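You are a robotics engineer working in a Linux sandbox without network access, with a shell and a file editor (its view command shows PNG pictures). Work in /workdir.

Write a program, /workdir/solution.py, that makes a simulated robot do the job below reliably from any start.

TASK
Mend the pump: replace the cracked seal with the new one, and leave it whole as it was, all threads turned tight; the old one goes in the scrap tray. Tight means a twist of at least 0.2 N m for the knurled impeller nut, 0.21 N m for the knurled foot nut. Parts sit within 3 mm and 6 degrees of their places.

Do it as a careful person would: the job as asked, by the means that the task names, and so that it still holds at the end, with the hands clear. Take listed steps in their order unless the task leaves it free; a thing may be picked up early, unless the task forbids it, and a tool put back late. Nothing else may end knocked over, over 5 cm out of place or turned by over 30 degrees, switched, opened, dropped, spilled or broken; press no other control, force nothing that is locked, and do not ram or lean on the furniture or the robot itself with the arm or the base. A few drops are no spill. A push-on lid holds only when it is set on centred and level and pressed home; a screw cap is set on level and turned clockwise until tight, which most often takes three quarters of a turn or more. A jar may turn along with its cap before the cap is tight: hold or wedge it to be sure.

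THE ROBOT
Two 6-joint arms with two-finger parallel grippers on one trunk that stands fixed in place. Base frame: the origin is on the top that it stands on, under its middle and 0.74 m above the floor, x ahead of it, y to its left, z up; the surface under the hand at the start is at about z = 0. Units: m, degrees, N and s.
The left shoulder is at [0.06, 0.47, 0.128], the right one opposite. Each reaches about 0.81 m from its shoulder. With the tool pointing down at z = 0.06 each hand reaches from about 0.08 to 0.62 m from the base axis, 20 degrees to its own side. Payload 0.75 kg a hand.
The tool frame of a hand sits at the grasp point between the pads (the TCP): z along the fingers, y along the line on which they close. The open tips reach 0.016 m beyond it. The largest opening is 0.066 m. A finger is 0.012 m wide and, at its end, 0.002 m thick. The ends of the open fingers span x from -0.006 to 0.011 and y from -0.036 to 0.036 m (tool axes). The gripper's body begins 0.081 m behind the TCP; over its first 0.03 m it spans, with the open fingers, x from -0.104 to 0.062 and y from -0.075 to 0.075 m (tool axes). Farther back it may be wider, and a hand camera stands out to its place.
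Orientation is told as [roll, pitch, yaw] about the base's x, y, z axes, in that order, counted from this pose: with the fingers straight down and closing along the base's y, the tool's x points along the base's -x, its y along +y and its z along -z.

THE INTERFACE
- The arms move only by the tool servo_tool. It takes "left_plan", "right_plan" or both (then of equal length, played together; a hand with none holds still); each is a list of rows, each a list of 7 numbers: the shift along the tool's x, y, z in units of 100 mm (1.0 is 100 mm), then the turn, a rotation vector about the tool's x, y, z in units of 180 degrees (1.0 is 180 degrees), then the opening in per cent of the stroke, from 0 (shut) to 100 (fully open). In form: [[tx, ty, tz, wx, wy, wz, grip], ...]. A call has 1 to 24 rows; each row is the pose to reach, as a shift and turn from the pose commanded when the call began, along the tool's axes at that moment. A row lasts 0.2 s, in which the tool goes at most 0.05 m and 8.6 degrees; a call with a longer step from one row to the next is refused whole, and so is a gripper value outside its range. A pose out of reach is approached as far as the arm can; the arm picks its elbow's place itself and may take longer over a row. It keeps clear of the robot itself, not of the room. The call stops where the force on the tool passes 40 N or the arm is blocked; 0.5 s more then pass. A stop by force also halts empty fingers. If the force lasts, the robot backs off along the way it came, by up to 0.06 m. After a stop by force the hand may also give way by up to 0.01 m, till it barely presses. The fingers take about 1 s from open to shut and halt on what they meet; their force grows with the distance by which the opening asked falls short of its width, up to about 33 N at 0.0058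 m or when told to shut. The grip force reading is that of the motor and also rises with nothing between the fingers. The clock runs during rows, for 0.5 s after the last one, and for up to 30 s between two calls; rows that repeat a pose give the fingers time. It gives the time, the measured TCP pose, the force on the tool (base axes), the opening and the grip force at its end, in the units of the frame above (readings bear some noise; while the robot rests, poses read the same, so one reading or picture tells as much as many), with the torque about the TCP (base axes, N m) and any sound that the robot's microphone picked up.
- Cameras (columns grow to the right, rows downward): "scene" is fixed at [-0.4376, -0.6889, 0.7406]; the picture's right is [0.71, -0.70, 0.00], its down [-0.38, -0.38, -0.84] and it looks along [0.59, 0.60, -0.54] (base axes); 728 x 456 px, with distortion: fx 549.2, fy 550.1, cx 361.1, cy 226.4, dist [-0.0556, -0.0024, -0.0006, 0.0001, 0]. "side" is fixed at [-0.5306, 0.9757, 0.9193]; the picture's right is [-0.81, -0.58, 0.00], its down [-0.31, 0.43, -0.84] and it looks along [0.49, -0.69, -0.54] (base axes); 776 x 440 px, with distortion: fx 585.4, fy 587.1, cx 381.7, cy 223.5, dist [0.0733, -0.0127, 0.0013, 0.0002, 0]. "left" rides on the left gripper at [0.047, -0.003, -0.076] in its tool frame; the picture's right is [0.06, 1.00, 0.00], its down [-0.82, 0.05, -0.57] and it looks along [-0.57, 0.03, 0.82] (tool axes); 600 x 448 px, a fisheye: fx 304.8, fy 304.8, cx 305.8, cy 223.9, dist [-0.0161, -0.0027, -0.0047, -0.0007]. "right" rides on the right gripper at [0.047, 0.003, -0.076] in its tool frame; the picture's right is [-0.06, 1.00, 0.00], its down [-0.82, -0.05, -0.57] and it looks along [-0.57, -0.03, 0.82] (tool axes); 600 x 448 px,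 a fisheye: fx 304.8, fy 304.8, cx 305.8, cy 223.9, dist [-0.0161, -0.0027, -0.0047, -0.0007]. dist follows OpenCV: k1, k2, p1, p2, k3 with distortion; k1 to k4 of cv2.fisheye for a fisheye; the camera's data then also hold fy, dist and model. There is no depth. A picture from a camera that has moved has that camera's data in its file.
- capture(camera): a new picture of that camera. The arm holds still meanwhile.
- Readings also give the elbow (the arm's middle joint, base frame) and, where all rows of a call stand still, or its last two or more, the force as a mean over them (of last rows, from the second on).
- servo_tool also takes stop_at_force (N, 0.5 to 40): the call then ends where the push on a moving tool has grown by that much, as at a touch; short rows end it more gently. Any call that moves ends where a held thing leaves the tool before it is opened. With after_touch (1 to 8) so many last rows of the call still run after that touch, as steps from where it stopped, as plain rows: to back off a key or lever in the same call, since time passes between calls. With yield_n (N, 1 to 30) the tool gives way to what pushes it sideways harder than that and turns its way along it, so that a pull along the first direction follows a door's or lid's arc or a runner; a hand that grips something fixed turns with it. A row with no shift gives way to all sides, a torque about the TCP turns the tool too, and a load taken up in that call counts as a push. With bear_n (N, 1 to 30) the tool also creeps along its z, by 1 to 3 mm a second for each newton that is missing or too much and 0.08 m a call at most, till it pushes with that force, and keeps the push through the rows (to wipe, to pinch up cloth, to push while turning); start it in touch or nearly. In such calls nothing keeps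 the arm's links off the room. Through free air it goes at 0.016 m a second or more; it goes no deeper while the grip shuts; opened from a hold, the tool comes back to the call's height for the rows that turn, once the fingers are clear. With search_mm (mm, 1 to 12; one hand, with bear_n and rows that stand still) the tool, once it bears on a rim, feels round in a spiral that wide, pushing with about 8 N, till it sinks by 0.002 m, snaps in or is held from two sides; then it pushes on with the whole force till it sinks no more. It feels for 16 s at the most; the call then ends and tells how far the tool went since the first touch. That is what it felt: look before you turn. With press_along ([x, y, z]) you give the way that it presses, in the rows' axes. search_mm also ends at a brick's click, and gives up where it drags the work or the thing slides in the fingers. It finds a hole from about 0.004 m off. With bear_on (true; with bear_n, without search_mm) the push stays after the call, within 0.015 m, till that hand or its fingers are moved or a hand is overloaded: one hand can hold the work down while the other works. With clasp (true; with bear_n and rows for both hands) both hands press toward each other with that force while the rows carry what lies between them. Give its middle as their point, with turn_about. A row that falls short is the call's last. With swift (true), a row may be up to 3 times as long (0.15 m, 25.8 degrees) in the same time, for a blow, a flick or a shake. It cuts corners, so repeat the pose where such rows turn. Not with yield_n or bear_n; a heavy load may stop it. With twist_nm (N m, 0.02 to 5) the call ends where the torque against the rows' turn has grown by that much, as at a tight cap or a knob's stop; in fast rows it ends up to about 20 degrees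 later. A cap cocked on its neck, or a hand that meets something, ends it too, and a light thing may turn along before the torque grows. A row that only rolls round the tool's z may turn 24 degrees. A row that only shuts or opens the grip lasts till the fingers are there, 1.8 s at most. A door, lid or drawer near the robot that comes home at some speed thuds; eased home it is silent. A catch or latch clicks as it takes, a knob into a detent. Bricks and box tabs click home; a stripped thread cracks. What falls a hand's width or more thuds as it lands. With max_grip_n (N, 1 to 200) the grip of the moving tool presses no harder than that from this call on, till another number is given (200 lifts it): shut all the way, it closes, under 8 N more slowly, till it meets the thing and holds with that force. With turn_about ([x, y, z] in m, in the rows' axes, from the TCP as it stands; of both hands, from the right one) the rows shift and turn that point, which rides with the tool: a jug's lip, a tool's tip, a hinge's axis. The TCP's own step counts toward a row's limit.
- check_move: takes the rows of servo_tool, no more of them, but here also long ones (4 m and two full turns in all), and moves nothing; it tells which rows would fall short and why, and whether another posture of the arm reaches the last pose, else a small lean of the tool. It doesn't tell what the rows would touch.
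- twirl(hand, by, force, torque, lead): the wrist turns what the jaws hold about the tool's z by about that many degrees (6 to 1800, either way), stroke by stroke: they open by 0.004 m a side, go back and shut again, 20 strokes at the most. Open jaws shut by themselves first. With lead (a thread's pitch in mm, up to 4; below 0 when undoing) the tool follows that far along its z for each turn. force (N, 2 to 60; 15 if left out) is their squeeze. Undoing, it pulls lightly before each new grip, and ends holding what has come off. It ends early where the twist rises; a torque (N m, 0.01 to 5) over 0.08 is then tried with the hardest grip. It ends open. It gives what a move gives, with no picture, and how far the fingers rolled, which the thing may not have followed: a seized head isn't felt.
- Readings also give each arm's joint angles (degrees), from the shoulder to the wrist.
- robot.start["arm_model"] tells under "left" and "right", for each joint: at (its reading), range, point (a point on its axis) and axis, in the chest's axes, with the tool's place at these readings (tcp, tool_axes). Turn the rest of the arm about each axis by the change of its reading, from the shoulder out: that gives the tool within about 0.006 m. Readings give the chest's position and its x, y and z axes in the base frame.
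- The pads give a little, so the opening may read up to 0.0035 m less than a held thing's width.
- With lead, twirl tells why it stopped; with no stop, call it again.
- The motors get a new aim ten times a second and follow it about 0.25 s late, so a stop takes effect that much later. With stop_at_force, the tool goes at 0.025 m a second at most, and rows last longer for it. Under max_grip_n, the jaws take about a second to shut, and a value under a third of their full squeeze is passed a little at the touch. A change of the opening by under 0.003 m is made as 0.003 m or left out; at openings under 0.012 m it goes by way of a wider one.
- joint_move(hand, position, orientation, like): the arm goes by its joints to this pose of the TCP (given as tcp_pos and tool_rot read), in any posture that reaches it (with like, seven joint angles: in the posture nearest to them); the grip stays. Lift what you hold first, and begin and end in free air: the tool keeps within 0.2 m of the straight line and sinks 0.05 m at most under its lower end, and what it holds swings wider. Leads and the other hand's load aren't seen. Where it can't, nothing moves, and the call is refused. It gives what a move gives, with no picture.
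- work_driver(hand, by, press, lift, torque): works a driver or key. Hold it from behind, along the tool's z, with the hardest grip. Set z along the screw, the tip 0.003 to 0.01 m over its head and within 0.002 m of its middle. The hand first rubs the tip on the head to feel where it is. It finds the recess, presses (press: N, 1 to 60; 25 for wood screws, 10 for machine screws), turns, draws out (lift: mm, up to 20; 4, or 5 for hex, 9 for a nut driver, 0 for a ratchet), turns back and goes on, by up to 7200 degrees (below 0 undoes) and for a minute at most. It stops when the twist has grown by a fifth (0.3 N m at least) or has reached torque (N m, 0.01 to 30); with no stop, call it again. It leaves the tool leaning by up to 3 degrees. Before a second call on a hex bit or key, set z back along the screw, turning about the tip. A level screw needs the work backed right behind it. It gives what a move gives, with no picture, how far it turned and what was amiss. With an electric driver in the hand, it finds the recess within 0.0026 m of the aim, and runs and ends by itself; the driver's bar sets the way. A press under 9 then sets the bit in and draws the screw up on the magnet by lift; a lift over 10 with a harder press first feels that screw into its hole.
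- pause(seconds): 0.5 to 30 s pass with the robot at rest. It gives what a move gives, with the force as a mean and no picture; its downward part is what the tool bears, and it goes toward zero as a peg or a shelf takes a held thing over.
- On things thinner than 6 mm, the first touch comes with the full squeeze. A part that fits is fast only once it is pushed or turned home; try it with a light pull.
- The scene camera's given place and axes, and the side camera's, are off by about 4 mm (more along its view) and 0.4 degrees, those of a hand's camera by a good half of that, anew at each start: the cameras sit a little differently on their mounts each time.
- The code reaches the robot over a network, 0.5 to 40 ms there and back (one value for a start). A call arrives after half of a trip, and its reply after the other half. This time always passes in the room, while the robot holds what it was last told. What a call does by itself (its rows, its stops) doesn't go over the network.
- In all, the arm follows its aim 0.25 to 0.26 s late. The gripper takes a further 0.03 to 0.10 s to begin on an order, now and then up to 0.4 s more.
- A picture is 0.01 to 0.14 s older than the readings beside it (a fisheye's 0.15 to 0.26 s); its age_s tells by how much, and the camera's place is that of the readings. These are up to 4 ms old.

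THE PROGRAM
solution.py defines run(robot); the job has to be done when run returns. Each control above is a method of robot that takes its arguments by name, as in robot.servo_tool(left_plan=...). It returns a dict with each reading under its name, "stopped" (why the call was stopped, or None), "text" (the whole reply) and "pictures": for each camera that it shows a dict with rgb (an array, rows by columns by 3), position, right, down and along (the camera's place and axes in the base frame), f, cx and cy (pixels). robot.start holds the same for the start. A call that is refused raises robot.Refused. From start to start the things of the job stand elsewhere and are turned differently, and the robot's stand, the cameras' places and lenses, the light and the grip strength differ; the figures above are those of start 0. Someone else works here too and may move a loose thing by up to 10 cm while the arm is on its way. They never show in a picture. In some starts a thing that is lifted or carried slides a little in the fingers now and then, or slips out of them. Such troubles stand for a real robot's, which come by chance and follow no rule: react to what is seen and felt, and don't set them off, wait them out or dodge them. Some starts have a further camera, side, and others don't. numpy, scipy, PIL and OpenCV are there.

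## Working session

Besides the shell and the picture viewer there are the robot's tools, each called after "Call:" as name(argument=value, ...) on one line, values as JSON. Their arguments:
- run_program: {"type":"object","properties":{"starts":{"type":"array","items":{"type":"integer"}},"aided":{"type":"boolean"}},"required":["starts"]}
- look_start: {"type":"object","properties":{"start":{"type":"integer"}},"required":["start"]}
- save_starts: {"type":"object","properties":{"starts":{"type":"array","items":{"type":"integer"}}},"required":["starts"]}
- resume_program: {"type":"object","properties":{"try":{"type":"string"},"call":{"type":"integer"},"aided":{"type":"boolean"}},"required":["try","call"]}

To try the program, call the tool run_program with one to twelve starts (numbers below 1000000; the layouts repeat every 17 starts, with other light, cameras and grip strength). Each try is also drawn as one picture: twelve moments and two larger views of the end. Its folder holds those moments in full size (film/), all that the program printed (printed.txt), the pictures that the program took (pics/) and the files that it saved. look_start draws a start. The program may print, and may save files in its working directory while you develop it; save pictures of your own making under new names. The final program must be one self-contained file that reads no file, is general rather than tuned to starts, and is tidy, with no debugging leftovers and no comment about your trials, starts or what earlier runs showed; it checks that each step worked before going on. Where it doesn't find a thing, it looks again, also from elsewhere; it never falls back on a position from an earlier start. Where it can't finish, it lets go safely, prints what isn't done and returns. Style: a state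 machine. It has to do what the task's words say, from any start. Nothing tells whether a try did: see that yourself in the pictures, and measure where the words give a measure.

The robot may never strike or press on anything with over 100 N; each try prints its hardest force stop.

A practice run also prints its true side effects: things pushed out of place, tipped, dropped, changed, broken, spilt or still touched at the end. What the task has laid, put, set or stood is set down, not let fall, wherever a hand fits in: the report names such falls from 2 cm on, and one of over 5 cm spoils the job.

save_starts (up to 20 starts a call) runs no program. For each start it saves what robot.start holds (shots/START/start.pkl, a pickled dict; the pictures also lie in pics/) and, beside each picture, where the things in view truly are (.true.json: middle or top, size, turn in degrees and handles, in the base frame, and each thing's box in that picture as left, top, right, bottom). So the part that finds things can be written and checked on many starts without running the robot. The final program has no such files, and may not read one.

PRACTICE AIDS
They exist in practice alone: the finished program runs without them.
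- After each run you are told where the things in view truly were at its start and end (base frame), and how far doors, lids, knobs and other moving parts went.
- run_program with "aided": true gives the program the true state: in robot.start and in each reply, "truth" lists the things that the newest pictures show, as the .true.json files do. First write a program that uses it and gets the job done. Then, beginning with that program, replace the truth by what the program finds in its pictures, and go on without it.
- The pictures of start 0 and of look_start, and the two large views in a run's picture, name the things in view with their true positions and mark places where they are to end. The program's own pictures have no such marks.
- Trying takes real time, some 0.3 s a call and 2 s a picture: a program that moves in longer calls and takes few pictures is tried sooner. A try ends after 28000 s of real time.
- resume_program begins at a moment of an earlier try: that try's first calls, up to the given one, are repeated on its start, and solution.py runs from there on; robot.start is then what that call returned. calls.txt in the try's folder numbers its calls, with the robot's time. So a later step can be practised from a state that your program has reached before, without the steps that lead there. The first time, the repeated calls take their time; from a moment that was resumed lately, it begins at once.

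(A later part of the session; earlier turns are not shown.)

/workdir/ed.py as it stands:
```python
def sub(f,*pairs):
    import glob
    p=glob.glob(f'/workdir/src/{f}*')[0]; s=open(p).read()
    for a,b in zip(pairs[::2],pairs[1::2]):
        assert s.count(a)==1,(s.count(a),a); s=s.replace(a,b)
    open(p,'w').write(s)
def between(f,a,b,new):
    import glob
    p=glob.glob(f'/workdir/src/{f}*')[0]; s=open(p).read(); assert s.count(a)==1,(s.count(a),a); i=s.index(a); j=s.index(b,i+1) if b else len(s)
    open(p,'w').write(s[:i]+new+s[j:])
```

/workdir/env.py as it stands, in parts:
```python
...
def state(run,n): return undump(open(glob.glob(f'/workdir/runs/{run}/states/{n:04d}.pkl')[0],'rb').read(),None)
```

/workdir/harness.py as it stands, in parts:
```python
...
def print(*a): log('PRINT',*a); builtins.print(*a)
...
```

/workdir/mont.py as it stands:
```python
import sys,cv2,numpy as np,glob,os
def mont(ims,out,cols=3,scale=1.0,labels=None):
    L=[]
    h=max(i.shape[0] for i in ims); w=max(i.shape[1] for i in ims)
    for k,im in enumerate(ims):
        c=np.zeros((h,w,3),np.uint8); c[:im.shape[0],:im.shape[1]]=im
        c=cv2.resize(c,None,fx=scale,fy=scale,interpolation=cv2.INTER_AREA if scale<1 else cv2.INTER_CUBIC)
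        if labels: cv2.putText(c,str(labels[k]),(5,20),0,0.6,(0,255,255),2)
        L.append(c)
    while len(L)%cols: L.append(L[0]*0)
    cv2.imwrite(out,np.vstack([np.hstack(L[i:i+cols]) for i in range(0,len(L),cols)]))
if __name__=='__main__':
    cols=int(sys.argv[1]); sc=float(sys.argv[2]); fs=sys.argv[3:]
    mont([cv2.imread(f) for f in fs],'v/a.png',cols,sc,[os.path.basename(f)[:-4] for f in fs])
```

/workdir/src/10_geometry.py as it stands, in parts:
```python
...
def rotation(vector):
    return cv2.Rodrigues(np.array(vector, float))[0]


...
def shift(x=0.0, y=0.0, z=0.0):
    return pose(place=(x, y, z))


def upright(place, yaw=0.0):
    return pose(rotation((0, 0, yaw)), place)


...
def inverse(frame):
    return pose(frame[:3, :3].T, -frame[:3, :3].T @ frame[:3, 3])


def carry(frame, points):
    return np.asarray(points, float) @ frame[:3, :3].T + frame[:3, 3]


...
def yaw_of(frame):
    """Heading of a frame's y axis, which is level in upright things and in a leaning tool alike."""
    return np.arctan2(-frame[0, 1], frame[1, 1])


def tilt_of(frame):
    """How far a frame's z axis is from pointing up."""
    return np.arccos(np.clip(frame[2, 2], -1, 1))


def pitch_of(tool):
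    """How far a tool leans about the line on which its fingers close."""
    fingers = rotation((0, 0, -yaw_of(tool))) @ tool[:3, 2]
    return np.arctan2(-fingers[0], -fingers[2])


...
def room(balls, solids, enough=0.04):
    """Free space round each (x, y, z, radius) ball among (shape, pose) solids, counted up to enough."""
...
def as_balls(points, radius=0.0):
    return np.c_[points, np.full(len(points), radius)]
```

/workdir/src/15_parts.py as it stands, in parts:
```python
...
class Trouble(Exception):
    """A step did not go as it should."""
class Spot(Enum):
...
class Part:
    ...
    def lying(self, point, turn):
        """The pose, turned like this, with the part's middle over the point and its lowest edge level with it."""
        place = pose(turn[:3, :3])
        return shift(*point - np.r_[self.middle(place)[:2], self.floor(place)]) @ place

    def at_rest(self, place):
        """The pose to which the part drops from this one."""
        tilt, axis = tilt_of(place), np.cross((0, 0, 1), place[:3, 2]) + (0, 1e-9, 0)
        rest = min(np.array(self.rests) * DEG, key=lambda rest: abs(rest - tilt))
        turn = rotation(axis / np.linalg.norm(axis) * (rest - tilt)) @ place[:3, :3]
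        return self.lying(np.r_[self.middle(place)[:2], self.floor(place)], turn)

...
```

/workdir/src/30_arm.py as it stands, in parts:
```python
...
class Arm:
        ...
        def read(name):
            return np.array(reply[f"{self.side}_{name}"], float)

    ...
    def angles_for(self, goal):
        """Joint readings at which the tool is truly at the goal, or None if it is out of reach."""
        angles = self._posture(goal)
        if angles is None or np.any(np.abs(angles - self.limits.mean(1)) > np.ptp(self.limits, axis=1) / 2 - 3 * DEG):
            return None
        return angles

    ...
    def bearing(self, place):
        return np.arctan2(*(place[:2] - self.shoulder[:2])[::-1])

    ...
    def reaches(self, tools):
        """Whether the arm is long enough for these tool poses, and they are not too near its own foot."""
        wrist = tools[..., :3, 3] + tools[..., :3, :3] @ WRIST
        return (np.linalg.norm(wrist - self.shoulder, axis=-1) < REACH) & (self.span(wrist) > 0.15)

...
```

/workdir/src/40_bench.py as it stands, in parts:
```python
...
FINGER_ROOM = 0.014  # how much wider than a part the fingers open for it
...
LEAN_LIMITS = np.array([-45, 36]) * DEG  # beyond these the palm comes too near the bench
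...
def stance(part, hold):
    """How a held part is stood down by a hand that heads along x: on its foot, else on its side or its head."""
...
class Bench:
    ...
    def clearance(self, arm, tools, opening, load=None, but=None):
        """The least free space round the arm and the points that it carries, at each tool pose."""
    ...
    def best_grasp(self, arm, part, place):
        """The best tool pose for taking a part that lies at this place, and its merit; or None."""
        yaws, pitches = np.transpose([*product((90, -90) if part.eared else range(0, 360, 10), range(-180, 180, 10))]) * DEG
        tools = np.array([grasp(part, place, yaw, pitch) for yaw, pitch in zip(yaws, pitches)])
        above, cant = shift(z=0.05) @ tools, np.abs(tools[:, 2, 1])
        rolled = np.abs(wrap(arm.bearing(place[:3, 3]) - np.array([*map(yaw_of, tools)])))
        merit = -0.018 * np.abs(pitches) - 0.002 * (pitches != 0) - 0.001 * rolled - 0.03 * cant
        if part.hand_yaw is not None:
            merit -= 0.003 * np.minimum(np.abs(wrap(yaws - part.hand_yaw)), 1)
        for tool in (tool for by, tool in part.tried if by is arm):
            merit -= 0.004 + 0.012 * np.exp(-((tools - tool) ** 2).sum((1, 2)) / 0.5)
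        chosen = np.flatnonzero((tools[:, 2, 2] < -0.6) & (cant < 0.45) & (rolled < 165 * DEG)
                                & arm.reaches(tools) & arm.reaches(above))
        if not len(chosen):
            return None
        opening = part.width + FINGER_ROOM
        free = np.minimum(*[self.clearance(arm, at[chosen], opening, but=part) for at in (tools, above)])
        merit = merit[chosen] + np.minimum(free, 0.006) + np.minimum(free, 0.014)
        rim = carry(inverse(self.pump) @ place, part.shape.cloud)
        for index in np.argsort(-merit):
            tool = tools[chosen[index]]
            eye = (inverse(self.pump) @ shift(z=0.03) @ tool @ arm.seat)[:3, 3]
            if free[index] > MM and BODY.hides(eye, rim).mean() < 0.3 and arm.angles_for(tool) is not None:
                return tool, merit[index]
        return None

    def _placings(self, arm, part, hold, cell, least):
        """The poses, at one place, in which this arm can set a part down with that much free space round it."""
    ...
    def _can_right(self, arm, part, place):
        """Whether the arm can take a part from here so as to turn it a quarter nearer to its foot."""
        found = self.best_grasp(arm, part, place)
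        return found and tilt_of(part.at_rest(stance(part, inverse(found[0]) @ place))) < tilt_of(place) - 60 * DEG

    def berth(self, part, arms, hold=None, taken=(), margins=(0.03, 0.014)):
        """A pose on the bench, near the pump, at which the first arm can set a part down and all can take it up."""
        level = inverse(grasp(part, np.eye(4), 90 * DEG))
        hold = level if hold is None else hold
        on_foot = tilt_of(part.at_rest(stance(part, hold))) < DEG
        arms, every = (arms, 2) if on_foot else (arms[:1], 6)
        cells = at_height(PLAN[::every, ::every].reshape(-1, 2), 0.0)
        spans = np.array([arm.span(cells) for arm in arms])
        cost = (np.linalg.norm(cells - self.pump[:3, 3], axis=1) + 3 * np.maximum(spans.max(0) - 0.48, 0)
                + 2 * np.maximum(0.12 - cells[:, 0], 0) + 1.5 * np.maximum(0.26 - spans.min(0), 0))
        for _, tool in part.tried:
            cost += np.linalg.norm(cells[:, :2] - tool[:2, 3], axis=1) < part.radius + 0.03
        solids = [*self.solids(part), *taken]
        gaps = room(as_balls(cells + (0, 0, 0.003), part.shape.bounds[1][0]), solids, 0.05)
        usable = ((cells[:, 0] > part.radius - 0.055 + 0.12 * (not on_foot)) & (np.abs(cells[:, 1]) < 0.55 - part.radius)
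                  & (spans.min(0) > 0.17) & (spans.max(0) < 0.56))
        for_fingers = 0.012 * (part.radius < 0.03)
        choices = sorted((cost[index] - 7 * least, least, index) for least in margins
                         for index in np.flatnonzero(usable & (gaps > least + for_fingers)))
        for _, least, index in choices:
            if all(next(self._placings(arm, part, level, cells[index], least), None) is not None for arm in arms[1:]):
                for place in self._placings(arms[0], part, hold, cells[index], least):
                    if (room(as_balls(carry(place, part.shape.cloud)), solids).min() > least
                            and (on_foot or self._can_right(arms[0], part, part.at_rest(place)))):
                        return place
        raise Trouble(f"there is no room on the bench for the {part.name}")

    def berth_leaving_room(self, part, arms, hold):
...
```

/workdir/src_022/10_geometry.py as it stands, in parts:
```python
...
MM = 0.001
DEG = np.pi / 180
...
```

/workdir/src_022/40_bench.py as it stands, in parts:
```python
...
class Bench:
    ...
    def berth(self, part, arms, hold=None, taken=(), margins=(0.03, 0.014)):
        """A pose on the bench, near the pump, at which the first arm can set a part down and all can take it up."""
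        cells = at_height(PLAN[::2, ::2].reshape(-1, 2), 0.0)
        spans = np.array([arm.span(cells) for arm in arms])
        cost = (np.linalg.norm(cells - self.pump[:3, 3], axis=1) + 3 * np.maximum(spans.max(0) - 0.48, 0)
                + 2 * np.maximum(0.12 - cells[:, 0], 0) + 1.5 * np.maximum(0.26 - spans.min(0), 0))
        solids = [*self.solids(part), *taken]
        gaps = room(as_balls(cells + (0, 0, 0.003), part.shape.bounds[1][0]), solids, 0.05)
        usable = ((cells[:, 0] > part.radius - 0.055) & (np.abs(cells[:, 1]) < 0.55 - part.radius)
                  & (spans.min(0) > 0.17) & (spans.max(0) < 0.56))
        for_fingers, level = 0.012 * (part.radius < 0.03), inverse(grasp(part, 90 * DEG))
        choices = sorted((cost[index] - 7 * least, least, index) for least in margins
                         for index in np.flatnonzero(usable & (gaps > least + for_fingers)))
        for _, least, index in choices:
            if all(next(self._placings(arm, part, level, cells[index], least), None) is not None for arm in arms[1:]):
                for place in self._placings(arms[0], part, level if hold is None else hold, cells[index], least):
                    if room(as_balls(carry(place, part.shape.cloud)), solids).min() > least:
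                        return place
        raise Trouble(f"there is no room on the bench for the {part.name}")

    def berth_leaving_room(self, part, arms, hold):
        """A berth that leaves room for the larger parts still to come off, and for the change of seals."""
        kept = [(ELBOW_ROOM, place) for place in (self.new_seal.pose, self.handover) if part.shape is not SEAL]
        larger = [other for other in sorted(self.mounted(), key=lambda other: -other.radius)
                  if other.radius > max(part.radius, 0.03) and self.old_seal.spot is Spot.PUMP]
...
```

```bash
cd /workdir && sed -n 215,300p src/30_arm.py; echo ------; sed -n 1,150p src/40_bench.py
```

```text
                tool, axes, pivots = self.forward(self.angles)
                rate = np.c_[np.cross(axes, tool[:3, 3] - pivots), axes].T[[0, 1, 5], 3:]
                self._drive(self.angles + np.r_[0, 0, 0, np.linalg.solve(rate, miss[[0, 1, 5]])], rest=1)
            else:
                self.move(goal, rest=1)

    def push(self, goal):
        """Move toward a goal that something may keep the tool from; how far above it the tool stays."""
        self.move(goal, free=False, rest=1)
        return self.tool[2, 3] - goal[2, 3]

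    def lower(self, goal, step=2.2 * MM):
        """Sink in small steps to the goal, or till the tool bears on something; whether it does."""
        for height in np.arange(self.tool[2, 3] - goal[2, 3] - step, -step / 2, -step):
            before = self.tool[2, 3]
            short = self.push(shift(z=height) @ goal)
            held_up = before - self.tool[2, 3] < step / 2
            if self.force[2] > 2.5 * FREE_FORCE or held_up and (self.force[2] > 1.45 * FREE_FORCE or short > 5 * MM):
                return True
        return False

    def roll(self, angle, lead=0.0, **options):
        """Roll about the fingers' axis, following a thread of this lead."""
        sink = lead * angle / (2 * np.pi)
        count = int(abs(angle) / (23 * DEG)) + 1
        rows = [[0, 0, 10 * sink * part, 0, 0, angle * part / np.pi, self.grip]
                for part in np.arange(1, count + 1) / count]
        rolled = self.aim + np.r_[np.zeros(5), angle * self.roll_sign]
        aim = self.solve(self.forward(rolled)[0] @ shift(z=sink), rolled)
        self._send(rows, rolled if aim is None else aim, **options)

    def set_opening(self, opening):
        """Stop pushing on anything, then open or shut the fingers."""
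        self.heading = np.zeros(6)
        self._play(self.angles + self.lag, then=[np.clip(100 * opening / STROKE, 0, 100)] * 2)

    def wait(self, seconds=0.5):
        self._note(self.robot.pause(seconds=seconds))

    # -- seeing

    def look(self):
        """A picture from the hand at rest, with the camera's true pose and the fingers masked."""
        self.wait()
        view = View(self.robot.capture(camera=self.side)["pictures"][self.side])
        fine = self.solve(view.pose @ inverse(self.seat), self.angles)
        self.angles = self.angles if fine is None else fine
        view.pose, view.hand, view.opening = self._camera(self.errors), self.tool, self.opening
        for block in FINGER_BLOCKS:
            corners = np.array(block) * MM + (0, self.opening / 2, 0)
            points = np.vstack([corners + part * (np.roll(corners, skip, 0) - corners)
                                for part in (0, 0.25, 0.5, 0.75) for skip in (1, 2, 3)])
            for side in (1, -1):
                hull = cv2.convexHull(np.int32(view.project(carry(self.tool, points * (1, side, 1)))))
                cv2.fillPoly(view.clear, [hull], 0)
        view.clear = cv2.erode(view.clear, np.ones((5, 5), np.uint8))
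        return view

    def _learn(self, view, relative, noise, things, least, **options):
        """Kalman update from things whose pose in the camera is the function relative of the unknowns."""
        now = relative(self.errors)
        _, rate = slope(lambda step: to_twist(inverse(now) @ relative(self.errors + step)), len(self.errors))
        expected = rate @ self.doubt @ rate.T + noise
        fit = view.fit(things, view.pose @ now, expected, **options)
        if fit.support < least or fit.count < 25:
            return False
        gain = self.doubt @ rate.T @ np.linalg.inv(expected)
        self.errors = self.errors + gain @ fit.twist
        self.doubt = self.doubt - gain @ (expected - np.linalg.inv(np.linalg.inv(expected) + fit.information)) @ gain.T
        view.pose, view.hand = self._camera(self.errors), self.tool
        return True

    def learn_seat(self):
        """Find how the camera sits on the hand from the outline of the fingers."""
        view = self.look()
        view.clear[:] = 1
        guesses = [np.array([0, 0, depth * MM, 0, 0, 0]) for depth in (-3, 0, 3)]
        return self._learn(view, lambda errors: inverse(self.seat @ from_twist(errors[6:12])), spread(0.1, 0.05),
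                           [(finger_edges(self.opening), self.tool)], 0.7, guesses=guesses, search=16)

    def learn_place(self, view, things, others=(), wide=False):
        """Correct the arm's pose from things that stand fixed; a wide search is for one that is still far off."""
        travel = min(np.linalg.norm((self.angles - self.learnt_at)[:5]) / (30 * DEG), 1.0)
        self.doubt[:6, :6] += np.eye(6) * travel * (0.12 * DEG) ** 2
        self.learnt_at = self.angles.copy()
        frame = things[0][1] @ shift(z=0.12)
------


# ---------------------------------------------------------------- the bench

MARGIN = 0.018       # free space kept round an arm on its way
FINGER_ROOM = 0.014  # how much wider than a part the fingers open for it
PINCH_DEPTH = 0.012  # from the TCP to the middle of what the pads hold
PAD_MIDDLE = 0.0025  # how far beside the wrist's axis the pads have their middle
FINGER_TIPS = np.array([(-1.5, 0, 16.5), (8.4, 0, 17.5)]) * MM
LEAN_LIMITS = np.array([-45, 36]) * DEG  # beyond these the palm comes too near the bench
TRAY_FLOOR = 0.008
STROKE_TURN = 320 * DEG
THREAD_START = 7.5 * MM
ELBOW_ROOM = Shape(tubes=[(0, 0, 0, 14, 28, 0)])
GROUND = (PLAN[..., 0] > -0.06) & (PLAN[..., 0] < 0.75) & (np.abs(PLAN[..., 1]) < 0.6)


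def around(place, distance):
    return np.linalg.norm(PLAN - place[:2], axis=-1) < distance


def grasp(part, place, yaw, pitch=0.0):
    """The tool's pose on a part that lies at this place; yaw and pitch are counted on the part."""
    aside = PAD_MIDDLE * (pitch != 0 or not part.tight)
    tool = place @ pointing_down((0, 0, part.pinch), yaw, pitch) @ shift(-aside, 0, -PINCH_DEPTH)
    return shift(z=max(part.floor(place) + 2.5 * MM - carry(tool, FINGER_TIPS)[:, 2].min(), 0)) @ tool


def stance(part, hold):
    """How a held part is stood down by a hand that heads along x: on its foot, else on its side or its head."""
    tool = inverse(hold)
    pitch = pitch_of(tool)
    for rest, slack in np.array([(0, part.topple), (90, 15), (180, 180)]) * DEG:
        tilt = np.clip(pitch - np.sign(pitch) * rest, *LEAN_LIMITS) - pitch
        if abs(abs(tilt) - rest) < slack:
            break
    return part.lying(np.zeros(3), rotation((0, tilt, 0)) @ rotation((0, 0, -yaw_of(tool))))


def end_face(view, part, place):
    """Which end of the part faces the camera, and which end it looks like: 1 the top, -1 the foot, 0 unclear.

    A seal's top is white, and a nut's top has no hole.
    """
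    eye = carry(inverse(place), view.pose[:3, 3]) - (0, 0, part.height / 2)
    end = np.sign(eye[2])
    circle = np.array([(np.cos(angle), np.sin(angle), 0) for angle in np.arange(16) * np.pi / 8])
    ring = carry(place, (0.0105 if part.shape is SEAL else 0.0045) * circle + (0, 0, part.height * (end > 0)))
    if abs(eye[2]) < 0.35 * np.linalg.norm(eye) or view.shows(ring).mean() < 0.8:
        return 0, 0
    if part.shape is SEAL:
        colour, beside = view.colour_at(ring), view.colour_at(part.middle(place) + 0.03 * circle)
        top = colour.min() > 0.75 * colour.max() and colour.sum() > 0.9 * beside.sum()
    else:
        pixels = view.project(ring)
        outward = pixels - pixels.mean(0)
        top = np.median(view.edges_near(pixels, outward / np.linalg.norm(outward, axis=1)[:, None], 3)[1]) < 0.4
    return end, 1 if top else -1


class Bench:
    """Where everything is, and plans that keep an arm clear of it."""

    def __init__(self, arms):
        self.arms = arms
        self.pump = self.tray = self.leaflet = self.handover = None
        self.new_seal, *others = stack()
        self.old_seal = replace(stack()[0], name="cracked seal", rests=(0, 90), hues=(None, 30))
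        self.new_seal.spot = Spot.UNKNOWN
        self.stack = [self.new_seal, *others]
        self.parts = [self.old_seal, *self.stack]

    def place_pump(self, place):
        self.pump = place
        for part in self.mounted():
            part.pose = place @ part.seat

    def mounted(self):
        return [part for part in self.parts if part.spot is Spot.PUMP]

    @property
    def scrapped(self):
        seal = self.old_seal
        return seal.spot is Spot.BENCH and np.all(np.abs(carry(inverse(self.tray), seal.middle(seal.pose)))
                                                  < (0.085, 0.058, 0.035))

    @property
    def due(self):
        """The part that is to go on the pump next, if any."""
        left = [part for part in self.stack if part.spot is not Spot.PUMP or not part.home]
        return left[0] if left and self.scrapped else None

    def astray(self, part):
        """Whether a loose part lies on its side, on its head or on top of something."""
        return (part.spot is Spot.BENCH and not (part is self.old_seal and self.scrapped)
                and (tilt_of(part.pose) > 30 * DEG or part.floor(part.pose) > 0.016))

    def landmarks(self, but=None):
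        """What shows of the pump as it now is."""
        things = [(BODY, self.pump)] + [part.solid for part in self.mounted() if part is not but]
        return things + [(VOLUTE, self.pump)] * all(part.shape is not PLATE for part in self.mounted())

    def solids(self, but=None):
        things = [(BODY, self.pump), (LEAD, self.pump), *ROBOT]
        if self.tray is not None:
            things += [(TRAY, self.tray)]
        if self.leaflet is not None:
            things += [(LEAFLET_FOOT, self.leaflet), (LEAFLET_BOARD, self.leaflet @ LEAFLET_LEAN)]
        return things + [part.solid for part in self.parts
                         if part is not but and part.spot not in (Spot.HAND, Spot.UNKNOWN)]

    def hiders(self, but):
        return self.solids(but) + [part.solid for part in self.parts if part.spot is Spot.HAND]

    def fitter(self, part):
        """The arm that works at a part's seat; where both are as near, the one by the tray changes the seal."""
        seat = (self.pump @ part.seat)[:3, 3]
        liking = 0.05 if part.shape is SEAL else -0.05
        return min(self.arms, key=lambda arm: arm.span(seat) + liking * arm.span(self.tray[:3, 3]))

    def deliverer(self, part):
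        """The arm that brings a part to where it is to end."""
        if part is self.old_seal:
            return min(self.arms, key=lambda arm: arm.span(self.tray[:3, 3]))
        return self.fitter(part)

    def clearance(self, arm, tools, opening, load=None, but=None):
        """The least free space round the arm and the points that it carries, at each tool pose."""
        balls = arm.balls(tools, opening)
        above_top = (balls[..., 2] - balls[..., 3])[:, 2 * len(FINGER_BALLS):].min(1)
        if load is not None:
            points = load @ tools[:, :3, :3].transpose(0, 2, 1) + tools[:, None, :3, 3]
            balls = np.hstack([balls, np.pad(points, ((0, 0), (0, 0), (0, 1)))])
        return np.minimum(room(balls.reshape(-1, 4), self.solids(but)).reshape(len(tools), -1).min(1), above_top)

    def route(self, arm, goal, load=None):
        """Poses that take the tool up, across and down to the goal, no higher than is needed."""
        start = arm.tool
        if arm.angles_for(goal) is None:
            raise Trouble(f"the {arm.side} arm does not reach {np.round(goal[:3, 3], 3)}")

        def least(first, last):
            """The least free space on the straight way between two tool poses."""
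            ends = [arm.angles if tool is start else arm.angles_for(tool) for tool in (first, last)]
            if ends[0] is None or ends[1] is None:
                return -1.0
            count = int(np.linalg.norm((last - first)[:3, 3]) / 0.015 + abs(ends[1] - ends[0]).max() / (12 * DEG)) + 2
            tools = map(pose, arm.turns(*ends + arm.errors[:6], count), np.linspace(first[:3, 3], last[:3, 3], count))
            return self.clearance(arm, np.array([*tools]), arm.opening, load).min()
```

```bash
cd /workdir && cat harness.py mk.sh t6.py env.py ed.py; ls runs
```

```text
# development harness: exec'd after the sources
import pickle,sys,time,traceback,builtins,os
np.set_printoptions(suppress=True,linewidth=200)
def md(x): return ' '.join(f'{v:.1f}' for v in np.r_[x[:3]/MM,x[3:6]/DEG])
class Proxy:
    def __init__(s,r,n=0): s.r,s.n,s.t,s.start,s.Refused,s.last=r,n,0,r.start,r.Refused,None
    def __getattr__(s,k):
        f=getattr(s.r,k)
        def g(**a):
            x=f(**a); s.n+=1; s.t=x.get('t',s.t); s.last=x
            for l in x['text'].split('\n'):
                if any(w in l.lower() for w in('sound','heard','stopped','short','thud','click','crack')) and 'truth' not in l: log('   !!',k,l[:200])
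            return x
        return g
R=None; J=None; LOG=None; NV=[0]; QUIET=[0]
def log(*a): builtins.print(f'{R.n:4d} {R.t:6.0f}',*a,file=LOG,flush=True)
def print(*a): log('PRINT',*a); builtins.print(*a)
def wrap_method(cls,name,after):
    f=getattr(cls,name)
    def g(s,*a,**k):
        r=f(s,*a,**k); after(s,r,*a,**k); return r
    setattr(cls,name,g)
def _look(s,v):
    v.id=NV[0]=R.n; os.makedirs('views',exist_ok=True)
    pickle.dump(dict(rgb=cv2.imencode('.png',v.rgb)[1],f=v.focal[0],fy=v.focal[1],cx=v.centre[0],cy=v.centre[1],dist=v.dist,model='fisheye',position=v.pose[:3,3].copy(),right=v.pose[:3,0].copy(),down=v.pose[:3,1].copy(),along=v.pose[:3,2].copy(),clear=cv2.imencode('.png',v.clear)[1],hand=v.hand,opening=v.opening,job=dump(J),truth=R.last.get('truth')),open(f'views/{v.id:04d}.pkl','wb'))
    log('  look',s.side,np.round(s.tool[:3,3]/MM),f'rolled {s.rolled/DEG:.0f} tilt {180-tilt_of(s.tool)/DEG:.0f}')
def dump(job):
    rs=[job.robot]; job.robot=None
    for a in job.arms: a.robot=None
    import io
    class P(pickle.Pickler):
        def persistent_id(s,o):
            if isinstance(o,Shape): return next(k for k,v in globals().items() if v is o)
            if isinstance(o,Enum): return f'{type(o).__name__}.{o.name}'
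            if isinstance(o,type) and o in(Job,Arm,Bench,Part): return o.__name__
    b=io.BytesIO()
    st=dict(job={k:v for k,v in job.__dict__.items() if k not in('arms','rests','bench','arm','part','troubles','visits')},arms=[a.__dict__ for a in job.arms],rests=[job.rests[a] for a in job.arms],arm=job.arms.index(job.arm),
        part=None if job.part is None else job.bench.parts.index(job.part),parts=[{k:getattr(p,k) for k in ('spot','home','pose','hand_yaw')} for p in job.bench.parts],bench={k:v for k,v in job.bench.__dict__.items() if k not in('arms','parts','stack','old_seal','new_seal')})
    P(b).dump(st); job.robot=rs[0]
    for a in job.arms: a.robot=rs[0]
    return b.getvalue()
def undump(b,robot):
    import io
    class U(pickle.Unpickler):
        def persistent_load(s,k): return eval(k.replace('Spot.TRAY','Spot.BENCH'))
    st=U(io.BytesIO(b)).load(); job=Job(robot if robot is not None and 'arm_model' in robot.start and len(robot.start['pictures'])>2 else type('r',(),dict(start=pickle.load(open('/workdir/shots/0/start.pkl','rb')))))
    job.robot=robot; job.__dict__.update(st['job'],robot=robot)
    for a,d,r in zip(job.arms,st['arms'],st['rests']): a.__dict__.update(d,robot=robot); job.rests[a]=r
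    job.arm=job.arms[st['arm']]; job.bench.__dict__.update(st['bench'])
    for p,d in zip(job.bench.parts,st['parts']): p.__dict__.update(d)
    job.part=None if st['part'] is None else job.bench.parts[st['part']]
    return job
def install():
    wrap_method(Arm,'look',_look)
    def _fit(s,f,things,*a,**k):
        if not QUIET[0]: log('    fit',[n for n,v in globals().items() if v is things[0][0]][:1],f'sup {f.support:.2f}/{f.weakest:.2f} n {f.count}',md(f.twist))
    wrap_method(View,'fit',_fit)
    ff=Bench.find
    def find(s,view,part,*a,**k):
        QUIET[0]=1
        for r in ff(s,view,part,*a,**k):
            f=s._fit_near(view,part,r,.003); QUIET[0]=0; log('    find',part.name,getattr(view,'id',0),np.round(part.middle(r)/MM),round(tilt_of(r)/DEG),f'{f.support:.2f} {f.weakest:.2f}'); yield r; QUIET[0]=1
        QUIET[0]=0
    Bench.find=find
    gg=Bench.gone
    def gone(s,*a):
        QUIET[0]=1; r=gg(s,*a); QUIET[0]=0; return r
    Bench.gone=gone
    wrap_method(Arm,'settle',lambda s,r,goal,**k: log('    settle',md(difference(s.tool,goal))))
    wrap_method(Arm,'push',lambda s,r,goal: log('    push',md(difference(s.tool,goal)),f'z {s.tool[2,3]/MM:.1f} F',s.force))
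    wrap_method(Arm,'roll',lambda s,r,ang,*a,**k: log(f'    roll {ang/DEG:.0f} -> {s.rolled/DEG:.0f} T {s.torque[2]:.2f} w {s.opening/MM:.1f}',np.round(s.tool[:3,3]/MM,1),s.force) if s.grip==0 else None)
    wrap_method(Arm,'set_opening',lambda s,r,o: log(f'    shut w {s.opening/MM:.1f} z {s.tool[2,3]/MM:.1f} grip',R.last[s.side+'_grasp_force'],s.force) if o==0 else None)
    wrap_method(Job,'twist',lambda s,r: log(f'    twist {r:.2f}'))
    wrap_method(Job,'see_grip',lambda s,r,v: log('    hold',np.round(s.hold[:3,3]/MM,1),f'tilt {180-tilt_of(s.hold)/DEG:.1f}'))
    global match
    m=match
    def match(views,marks,allowed):
        p,sc=m(views,marks,allowed); log('    match',marks[0][3],len(views),np.round(p[:2,3]/MM),round(yaw_of(p)/DEG),f'{sc:.2f}'); return p,sc
def slip(way=0.0):
    a=J.arm; p=a.tool@J.hold; a.grip=100*(J.part.width+.02)/STROKE; d=a.tool[:3,:3].T@np.array([np.cos(way),np.sin(way),0])
    try: a._send([[*(d*.04*k),0,0,0,a.grip] for k in range(1,4)],a.aim)
    except Trouble: pass
    a.aim=a.angles+a.lag; a.set_opening(STROKE); a.wait(2); log('SLIP',J.part.name,np.round(p[:3,3]/MM))
    for t in R.capture(camera='scene').get('truth') or []:
        if J.part.name.split()[-1] in t['name']: log('  TRUTH',t['name'],t.get('centre'))
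    a.grip=0; a.opening=0.0
def run(robot,resume=globals().get('RESUME'),until=globals().get('UNTIL')):
    global R,J,LOG
    LOG=open('log.txt','w'); R=Proxy(robot,resume[1] if resume else 0); install(); os.makedirs('states',exist_ok=True)
    if resume:
        import glob
        R.start=dict(robot.start,pictures=dict.fromkeys(pickle.load(open(f'/workdir/runs/{resume[0]}/cams.pkl','rb'))))
        b=open(f'/workdir/runs/{resume[0]}/states/{resume[1]:04d}.pkl','rb').read(); J=undump(b,None); J.robot=R
        for a in J.arms: a.robot=R
    else: J=Job(R)
    pickle.dump(list(R.start['pictures']),open('cams.pkl','wb')); t0=time.time()
    if globals().get('EXP'):
        exec(open('/workdir/'+EXP).read(),globals()); return
    loop(until,t0)
def loop(until,t0):
    while J.state is not State.DONE:
        if not os.path.exists(f'states/{R.n:04d}.pkl'): open(f'states/{R.n:04d}.pkl','wb').write(dump(J))
        if J.state not in(State.CHOOSE,State.DELIVER): log('==',J.state.name,J.part and J.part.name,f'[{time.time()-t0:.0f}s]')
        if until and until(J): break
        was=J.state
        try: J.step()
        except Exception: log('CRASH',traceback.format_exc()); builtins.print('CRASH'); return
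        if was is State.SURVEY:
            B=J.bench
            for n,p in(('pump',B.pump),('tray',B.tray),('leaflet',B.leaflet),('seal',B.new_seal.pose)): log('  FOUND',n,None if p is None else (np.round(p[:3,3]/MM,1),round(yaw_of(p)/DEG,1)))
            for a in J.arms: log('  ERR',a.side,np.round(a.errors[:6]/DEG,1),md(a.errors[6:12]),np.round(a.errors[12:15]/MM,1),round(a.errors[15]/DEG,1))
    print('UNDONE',len(J.undone()),'troubles',sum(v for (k,_),v in J.visits.items() if k is State.RECOVER),f't {R.t:.0f} real {time.time()-t0:.0f}')
#!/bin/bash
# usage: mk.sh [python lines...]  -> development build with the harness;  mk.sh final -> clean build
cd /workdir
if [ "$1" = final ]; then cat src/*.py > solution.py; else ( cat src/*.py; for l in "$@"; do echo "$l"; done; cat harness.py ) > solution.py; fi
python3 -c "import ast;ast.parse(open('solution.py').read())" && wc -l solution.py
exec(open('env.py').read())
# offline: right a dropped part among the parked ones
rng=np.random.default_rng(int(sys.argv[2]))
for run,n in eval(sys.argv[1]):
  for trial in range(6):
    J=state(run,n); B=J.bench; p=B.parts[[1,3,5,8][rng.integers(4)]]; rest=rng.choice(p.rests[1:])
    while True:
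        c=np.r_[B.pump[:2,3]+rng.normal(0,.13,2),0]; pl=p.lying(c,rotation((0,0,rng.uniform(0,6.28)))@rotation((0,rest*DEG,0)))
        if c[0]>-.04 and room(as_balls(carry(pl,p.shape.cloud)),B.solids(p)).min()>0.001 and not B.pump[0,3]-.1<c[0]<B.pump[0,3]-.1: break
    p.pose=pl; p.hand_yaw=None; row=f'{run[-2:]} {p.name} {rest} at {np.round(c[:2]/MM)}'; t=time.time()
    try:
      for stage in range(5):
        needy=B.deliverer(p); gs={a:g for a in J.arms if (g:=B.best_grasp(a,p,p.pose))}
        if not gs: row+=' NOGRASP'; break
        a=max(gs,key=lambda a:gs[a][1]+.012*(a is needy)); tool=gs[a][0]; hold=inverse(tool)@p.pose; p.spot=Spot.HAND
        pl=B.berth_leaving_room(p,[a]+[needy]*(needy is not a),hold); p.pose=p.at_rest(pl); p.spot=Spot.BENCH
        row+=f' |{a.side[0]} {pitch_of(tool)/DEG:.0f}>{pitch_of(pl@inverse(hold))/DEG:.0f} t{tilt_of(pl)/DEG:.0f} {np.round(pl[:2,3]/MM).astype(int)}'
        if tilt_of(p.pose)<.1: break
    except Trouble as e: row+=f' TROUBLE {e}'
    print(row,f'{time.time()-t:.0f}s',flush=True)
import glob,pickle,os,sys,time
for _f in sorted(glob.glob('/workdir/src/*.py')): exec(compile(open(_f).read(),_f,'exec'))
np.set_printoptions(suppress=True,linewidth=200)
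from top import truth
from mont import mont
def md(x): return np.round(np.r_[x[:3]/MM,x[3:6]/DEG],1)
def draw(view,things,others=(),zoom=2,col=(0,255,0),im=None):
    if im is None: im=cv2.resize(view.rgb[:,:,::-1],None,fx=zoom,fy=zoom,interpolation=cv2.INTER_CUBIC)
    for u in view.outline(things,others)[1]: cv2.circle(im,tuple(np.round(((u+.5)*zoom-.5)*16).astype(int)),12,col,-1,cv2.LINE_AA,4)
    return im
def fat(d):
    v=View(d); v.clear=d['clear']; v.hand=d.get('hand'); v.opening=d.get('opening',0); return v
G=lambda p:type('g',(),p)
def start(k): return pickle.load(open(f'/workdir/shots/{k}/start.pkl','rb'))
def tp(k,n):
    t=[t for t in truth(k) if t['name']==n][0]; return upright((*t.get('centre',t.get('top'))[:2],0),t['yaw']*DEG)
exec(open('/workdir/harness.py').read().split('def install')[0].replace('def print(','def _print('))
def lv(run,n):
    f=glob.glob(f'/workdir/runs/{run}/views/{n:04d}.pkl')[0]; d=pickle.load(open(f,'rb'))
    d['rgb']=cv2.imdecode(d['rgb'],1); d['clear']=cv2.imdecode(d['clear'],0); v=fat(d); v.truth=d['truth']
    return v,undump(d['job'],None)
def ids(run): return sorted(int(os.path.basename(f)[:4]) for f in glob.glob(f'/workdir/runs/{run}/views/*.pkl'))
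def state(run,n): return undump(open(glob.glob(f'/workdir/runs/{run}/states/{n:04d}.pkl')[0],'rb').read(),None)
def sub(f,*pairs):
    import glob
    p=glob.glob(f'/workdir/src/{f}*')[0]; s=open(p).read()
    for a,b in zip(pairs[::2],pairs[1::2]):
        assert s.count(a)==1,(s.count(a),a); s=s.replace(a,b)
    open(p,'w').write(s)
def between(f,a,b,new):
    import glob
    p=glob.glob(f'/workdir/src/{f}*')[0]; s=open(p).read(); assert s.count(a)==1,(s.count(a),a); i=s.index(a); j=s.index(b,i+1) if b else len(s)
    open(p,'w').write(s[:i]+new+s[j:])
002_start13
003_start13
004_start13
004_start7
005_start13
006_start13
007_start13
008_start13
009_start13
010_start13
011_start13
012_start13
013_start13
014_start13
015_start13
016_start10
017_start17
017_start18
017_start22
017_start25
018_start18
018_start30
019_start34
019_start43
020_start36
020_start39
020_start43
020_start48
021_start48
022_start51
022_start56
022_start60
022_start64
023_start48
```

```bash
cd /workdir && grep -E "==|FOUND|PRINT|!!|CRASH|SLIP|TRUTH" runs/023_start48/log.txt | head -30; ls *.py; cat x1.py 2>/dev/null | head -40; sed -n 300,330p src/30_arm.py
```

```text
b1.py
b2.py
b3.py
b4.py
b5.py
b6.py
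b7.py
base.py
bun.py
d1.py
d2.py
d3.py
d4.py
dev.py
e1.py
e2.py
e3.py
e4.py
e5.py
e6.py
e7.py
ed.py
env.py
fit.py
h1.py
h2.py
harness.py
kin.py
l1.py
l2.py
l3.py
l4.py
l5.py
l6.py
l7.py
ld.py
mont.py
p1.py
sh.py
solution.py
t1.py
t2.py
t3.py
t4.py
t5.py
t6.py
top.py
vis.py
x1.py
x2.py
xp.py
B=J.bench
def tell(name):
    x=R.capture(camera='scene')
    for t in x.get('truth') or []:
        if name.split()[-1] in t['name']: log('TRUTH',t['name'],t.get('centre'),t.get('size'),t.get('yaw'))
for i in (9,5,3,8,6,2,4,7,1):
    J.part=part=B.parts[i]; log('==',part.name)
    try:
        for _ in range(3):
            if J.fetch() is State.DELIVER: break
        a=J.arm; p=a.tool[:3,3].copy(); way=p-B.pump[:3,3]; way[2]=0; way/=np.linalg.norm(way); way=np.array([-way[1],way[0],0])
        J.travel(a.nearest(shift(*(-way*.04))@shift(z=.19-p[2])@a.tool))
        d=a.tool[:3,:3].T@way
        rows=[[*(d*.25*k),0,0,0,0 if k<1 else 100] for k in range(1,5)]
        a.grip=100.0
        try: a._send(rows,a.aim)
        except Trouble as e: log(e)
        a.aim=a.angles+a.lag
        part.spot=Spot.UNKNOWN
        v=J.look_at(np.r_[p[:2],0],.15)
        for t in R.last.get('truth') or []:
            if part.name.split()[-1] in t['name']: log('TRUTH',t['name'],t.get('centre'),t.get('size'),t.get('yaw'),'from',np.round(p,3))
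    except Trouble as e: log('TROUBLE',e); J.recover()
        frame = things[0][1] @ shift(z=0.12)
        steps = np.arange(-2, 3) if wide else [0]
        guesses = [np.array([0.011 * x, 0.011 * y, 0, 0, 0, 3 * DEG * turn]) for x, y, turn in product(steps, repeat=3)]
        return self._learn(view, lambda errors: inverse(self._camera(errors)) @ frame, spread(0.15, 0.08),
                           things, 0.6, others=others, guesses=guesses, search=22 if wide else 8)

    def shed_stand(self):
        """Take the stand's place out of this arm's errors; the motion that the room has to make instead."""
        motion = inverse(self._stand(self.errors))
        self.errors[12:16] = 0
        return motion
```

```bash
cd /workdir && for s in 1 2; do timeout 280 python3 t6.py "[('020_start48',437)]" $s & done; wait
```

```text
48 foot nut 70 at [243. 133.] |l -20>-0 t90 [274 468] |l 40>-45 t5 [279 481] 0s
48 impeller nut 180 at [249. 139.] TROUBLE there is no room on the bench for the impeller nut 3s
48 impeller nut 180 at [251. 121.] TROUBLE there is no room on the bench for the impeller nut 3s
48 new seal 90 at [104.  -5.] |r -40>-40 t90 [347 -91] |l -30>36 t24 [  9 113] 0s
48 foot nut 180 at [ 11. 198.] |l -40>36 t104 [274 468] |l 40>-45 t5 [279 481] 1s
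48 spacer 90 at [255. -50.] NOGRASP 0s
48 spacer 90 at [289. 231.] |l -30>36 t24 [250 133] 0s
48 new seal 180 at [53. 87.] TROUBLE there is no room on the bench for the new seal 4s
48 spacer 90 at [ 36. 192.] |l -40>36 t14 [250 132] 0s
48 spacer 90 at [256. -43.] |l -20>-20 t90 [245 544] |l -30>36 t24 [250 133] 0s
48 impeller nut 180 at [ 42. 181.] TROUBLE there is no room on the bench for the impeller nut 4s
48 foot nut 180 at [177. -31.] |l 0>-0 t180 [280 480] |l -50>36 t94 [274 468] |l 40>-45 t5 [279 481] 1s
```

```bash
cd /workdir && cat > t7.py <<'E'
exec(open('env.py').read())
J=state('020_start48',437); B=J.bench
for idx in (3,1):
  p=B.parts[idx]; old=p.pose
  for c in ([.249,.139],[.28,.48],[.3,.35]):
    p.pose=p.lying(np.r_[c,0],rotation((0,np.pi,0))); p.hand_yaw=None
    for a in J.arms:
        g=B.best_grasp(a,p,p.pose)
        if not g: continue
        hold=inverse(g[0])@p.pose; st=stance(p,hold)
        print(p.name,c,a.side,'pitch',round(pitch_of(g[0])/DEG),'merit',round(g[1],4),'stance',round(tilt_of(st)/DEG),'rest',round(tilt_of(p.at_rest(st))/DEG))
  for c in ([.28,.48],[.3,.35]):
   for yaw in (0,90,180,270):
    a=J.arms[0]
    p.pose=p.lying(np.r_[c,0],rotation((0,0,yaw*DEG))@rotation((0,np.pi/2,0)))
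    g=B.best_grasp(a,p,p.pose); hold=inverse(g[0])@p.pose; st=stance(p,hold)
    print('  side',c,yaw,'pitch',round(pitch_of(g[0])/DEG),'merit',round(g[1],4),'stance',round(tilt_of(st)/DEG),'rest',round(tilt_of(p.at_rest(st))/DEG))
  p.pose=old
E
python3 t7.py
```

```text
impeller nut [0.249, 0.139] left pitch -40 merit -0.0306 stance 104 rest 90
impeller nut [0.28, 0.48] left pitch -50 merit -0.0353 stance 94 rest 90
impeller nut [0.3, 0.35] left pitch -30 merit -0.0321 stance 180 rest 180
  side [0.28, 0.48] 0 pitch 0 merit -0.0219 stance 90 rest 90
  side [0.28, 0.48] 90 pitch -50 merit -0.0074 stance 4 rest 0
  side [0.28, 0.48] 180 pitch -10 merit -0.019 stance 90 rest 90
  side [0.28, 0.48] 270 pitch -40 merit -0.0106 stance 14 rest 0
  side [0.3, 0.35] 0 pitch 0 merit -0.0171 stance 90 rest 90
  side [0.3, 0.35] 90 pitch -30 merit -0.0231 stance 24 rest 0
  side [0.3, 0.35] 180 pitch -30 merit -0.0053 stance 24 rest 0
  side [0.3, 0.35] 270 pitch 20 merit -0.0261 stance 25 rest 0
new seal [0.249, 0.139] left pitch -40 merit -0.0325 stance 104 rest 90
new seal [0.28, 0.48] left pitch -50 merit -0.0313 stance 94 rest 90
new seal [0.3, 0.35] left pitch -30 merit -0.0324 stance 180 rest 180
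  side [0.28, 0.48] 0 pitch 0 merit -0.018 stance 90 rest 90
  side [0.28, 0.48] 90 pitch -50 merit -0.0037 stance 4 rest 0
  side [0.28, 0.48] 180 pitch -10 merit -0.0149 stance 90 rest 90
  side [0.28, 0.48] 270 pitch -40 merit -0.0068 stance 14 rest 0
  side [0.3, 0.35] 0 pitch 0 merit -0.017 stance 90 rest 90
  side [0.3, 0.35] 90 pitch -30 merit -0.0244 stance 24 rest 0
  side [0.3, 0.35] 180 pitch -40 merit -0.0058 stance 14 rest 0
  side [0.3, 0.35] 270 pitch 32 merit -0.0265 stance 15 rest 0
```

```bash
cd /workdir && cat > t7.py <<'E'
exec(open('env.py').read())
J=state('020_start48',437); B=J.bench; a=J.arms[0]
for idx in (3,):
  p=B.parts[idx]; old=p.pose
  p.pose=p.lying(np.r_[.249,.139,0],rotation((0,np.pi,0))); p.hand_yaw=None
  g=B.best_grasp(a,p,p.pose); hold=inverse(g[0])@p.pose; p.spot=Spot.HAND
  for c in ([.28,.48,0],[.25,.54,0],[.3,.4,0],[.25,.133,0]):
    c=np.array(c)
    turns = np.array([0, 30, -30, 60, -60, 90, -90, 120, -120, 150, -150]) * DEG
    places = np.array([upright(c, a.bearing(c) + turn) for turn in turns]) @ stance(p, hold)
    tools = places @ inverse(hold)
    print(c,[np.round(B.clearance(a, shift(z=height) @ tools, p.width + FINGER_ROOM, but=p)/MM) for height in (0,.015,.1)], a.reaches(tools)*1,[a.angles_for(t) is not None for t in tools])
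    for pl in B._placings(a,p,hold,c,.008):
        r=p.at_rest(pl); f=B.best_grasp(a,p,r)
        print('   ',round(yaw_of(pl)/DEG),B._can_right(a,p,r),f and (round(pitch_of(f[0])/DEG),f[1]))
E
python3 t7.py
```

```text
[0.28 0.48 0.  ] [array([-42., -15., -39.,   4., -35.,   4.,   4.,   4.,   4.,   4.,   4.]), array([-36.,  -8., -32.,   4., -28.,   4.,   5.,   4.,   5.,   4.,   4.]), array([-29.,  34., -24.,  40.,  15.,  40.,  40.,  40.,  40.,  22.,  22.])] [1 1 1 1 1 1 1 1 1 0 0] [True, True, True, True, True, True, True, True, True, True, True]
[0.25 0.54 0.  ] [array([ 19.,  31., -15.,  34., -28.,  34.,  16.,  31.,   3.,   9.,   9.]), array([ 25.,  31., -15.,  39., -21.,  40.,  26.,  33.,  17.,  10.,   9.]), array([40., 40.,  5., 40., 21., 40., 40., 37., 37., 10., 10.])] [1 1 1 1 1 1 1 1 1 0 0] [True, True, True, True, True, True, True, True, True, True, True]
    110 False (-10, np.float64(-0.0071327412313090584))
    140 False (-10, np.float64(-0.007639545660090152))
    170 True (-20, np.float64(-0.005008901098473973))
    -160 True (-40, np.float64(0.0007558249762719578))
    20 True (-50, np.float64(0.003897417629861743))
    -130 True (-30, np.float64(-0.0029134699404661773))
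    -10 True (-50, np.float64(0.0033697153641221583))
[0.3 0.4 0. ] [array([-35., -31., -38., -31., -31., -18.,  -0.,   5.,   0.,  -1.,  11.]), array([-28., -32., -42., -32., -23., -11.,   8.,  15.,  14.,  10.,  23.]), array([-30., -39., -30.,  -6.,  19.,  31.,  40.,  40.,  40.,  40.,  40.])] [1 1 1 1 1 1 1 1 1 1 1] [True, True, True, True, True, True, True, True, True, True, True]
    -16 False (0, np.float64(-0.024886743512492447))
    -166 False (0, np.float64(-0.025413747402445765))
    -46 False (0, np.float64(-0.022378225139533567))
    -136 False (-10, np.float64(-0.023945572284442315))
    -76 False (0, np.float64(-0.01486359088373702))
[0.25  0.133 0.   ] [array([-30., -29., -23., -26., -31., -40., -37., -21., -39.,   9., -31.]), array([-22., -22., -23., -34., -23., -33., -30., -14., -27.,  17., -21.]), array([ 10., -10.,   1., -40.,   8., -21.,   4.,  28.,   2.,  24.,   8.])] [1 1 1 1 1 1 1 1 1 1 1] [True, True, True, True, True, True, True, True, True, True, True]
    179 False (-30, np.float64(-0.02438394160988026))
```

```bash
cd /workdir && cat > e.py <<'E'
from ed import *
between('40','def stance(','def end_face','''def leaning(part, pitch):
    """The tilt at which a part held at this pitch is stood down, and the tilt to which it then drops."""
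    for rest, slack in np.array([(0, part.topple), (90, 15), (180, 180)]) * DEG:
        tilt = np.clip(pitch - np.sign(pitch) * rest, *LEAN_LIMITS) - pitch
        if abs(abs(tilt) - rest) < slack:
            return tilt, rest


def stance(part, hold):
    """How a held part is stood down by a hand that heads along x: on its foot, else on its side or its head."""
    tool = inverse(hold)
    tilt, _ = leaning(part, pitch_of(tool))
    return part.lying(np.zeros(3), rotation((0, tilt, 0)) @ rotation((0, 0, -yaw_of(tool))))


''')
sub('40','''        merit = -0.018 * np.abs(pitches) - 0.002 * (pitches != 0) - 0.001 * rolled - 0.03 * cant
''','''        rests = np.array([leaning(part, pitch)[1] for pitch in pitches])
        merit = -(0.018 * np.minimum(np.abs(pitches), 60 * DEG) + 0.002 * (pitches != 0) + 0.008 * rests
                  + 0.004 * tools[:, 2, 2] + 0.001 * rolled + 0.03 * cant)
''',
'''(arms[:1], 6)''','''(arms[:1], 4)''',
'''        for _, least, index in choices:
''','''        second_best = None
        for _, least, index in choices:
''',
'''                    if (room(as_balls(carry(place, part.shape.cloud)), solids).min() > least
                            and (on_foot or self._can_right(arms[0], part, part.at_rest(place)))):
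                        return place
        raise Trouble(f"there is no room on the bench for the {part.name}")
''','''                    if room(as_balls(carry(place, part.shape.cloud)), solids).min() > least:
                        if on_foot or self._can_right(arms[0], part, part.at_rest(place)):
                            return place
                        second_best = place if second_best is None else second_best
        if second_best is None:
            raise Trouble(f"there is no room on the bench for the {part.name}")
        return second_best
''')
E
python3 e.py; for s in 1 2; do timeout 500 python3 t6.py "[('020_start48',437)]" $s & done; wait
```

```text
48 impeller nut 180 at [249. 139.] |l -40>36 t104 [224 535] |l -32>36 t24 [181 337] 1s
48 foot nut 70 at [243. 133.] |l -20>-0 t90 [274 478] |l -50>36 t4 [280 481] 1s
48 new seal 90 at [104.  -5.] |r -40>-40 t90 [346 -94] |l -20>36 t34 [  9 114] 0s
48 impeller nut 180 at [251. 121.] |l -40>36 t104 [224 535] |l -32>36 t24 [181 337] 1s
48 foot nut 180 at [ 11. 198.] |l -40>36 t104 [279 503] |l 40>-45 t5 [279 481] 1s
48 new seal 180 at [53. 87.] |l -50>36 t94 [224 535] |l 10>-45 t35 [308  37] 1s
48 spacer 90 at [255. -50.] NOGRASP 0s
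48 spacer 90 at [289. 231.] |l -30>36 t24 [250 133] 0s
48 spacer 90 at [ 36. 192.] |l -40>36 t14 [250 132] 0s
48 impeller nut 180 at [ 42. 181.] |l -40>36 t104 [224 535] |l -32>36 t24 [181 337] 1s
48 spacer 90 at [256. -43.] |l -30>-30 t90 [225 526] |l -40>36 t14 [250 132] 1s
48 foot nut 180 at [177. -31.] |l 0>-0 t180 [280 490] |l -40>36 t104 [279 503] |l 40>-45 t5 [279 481] 1s
```

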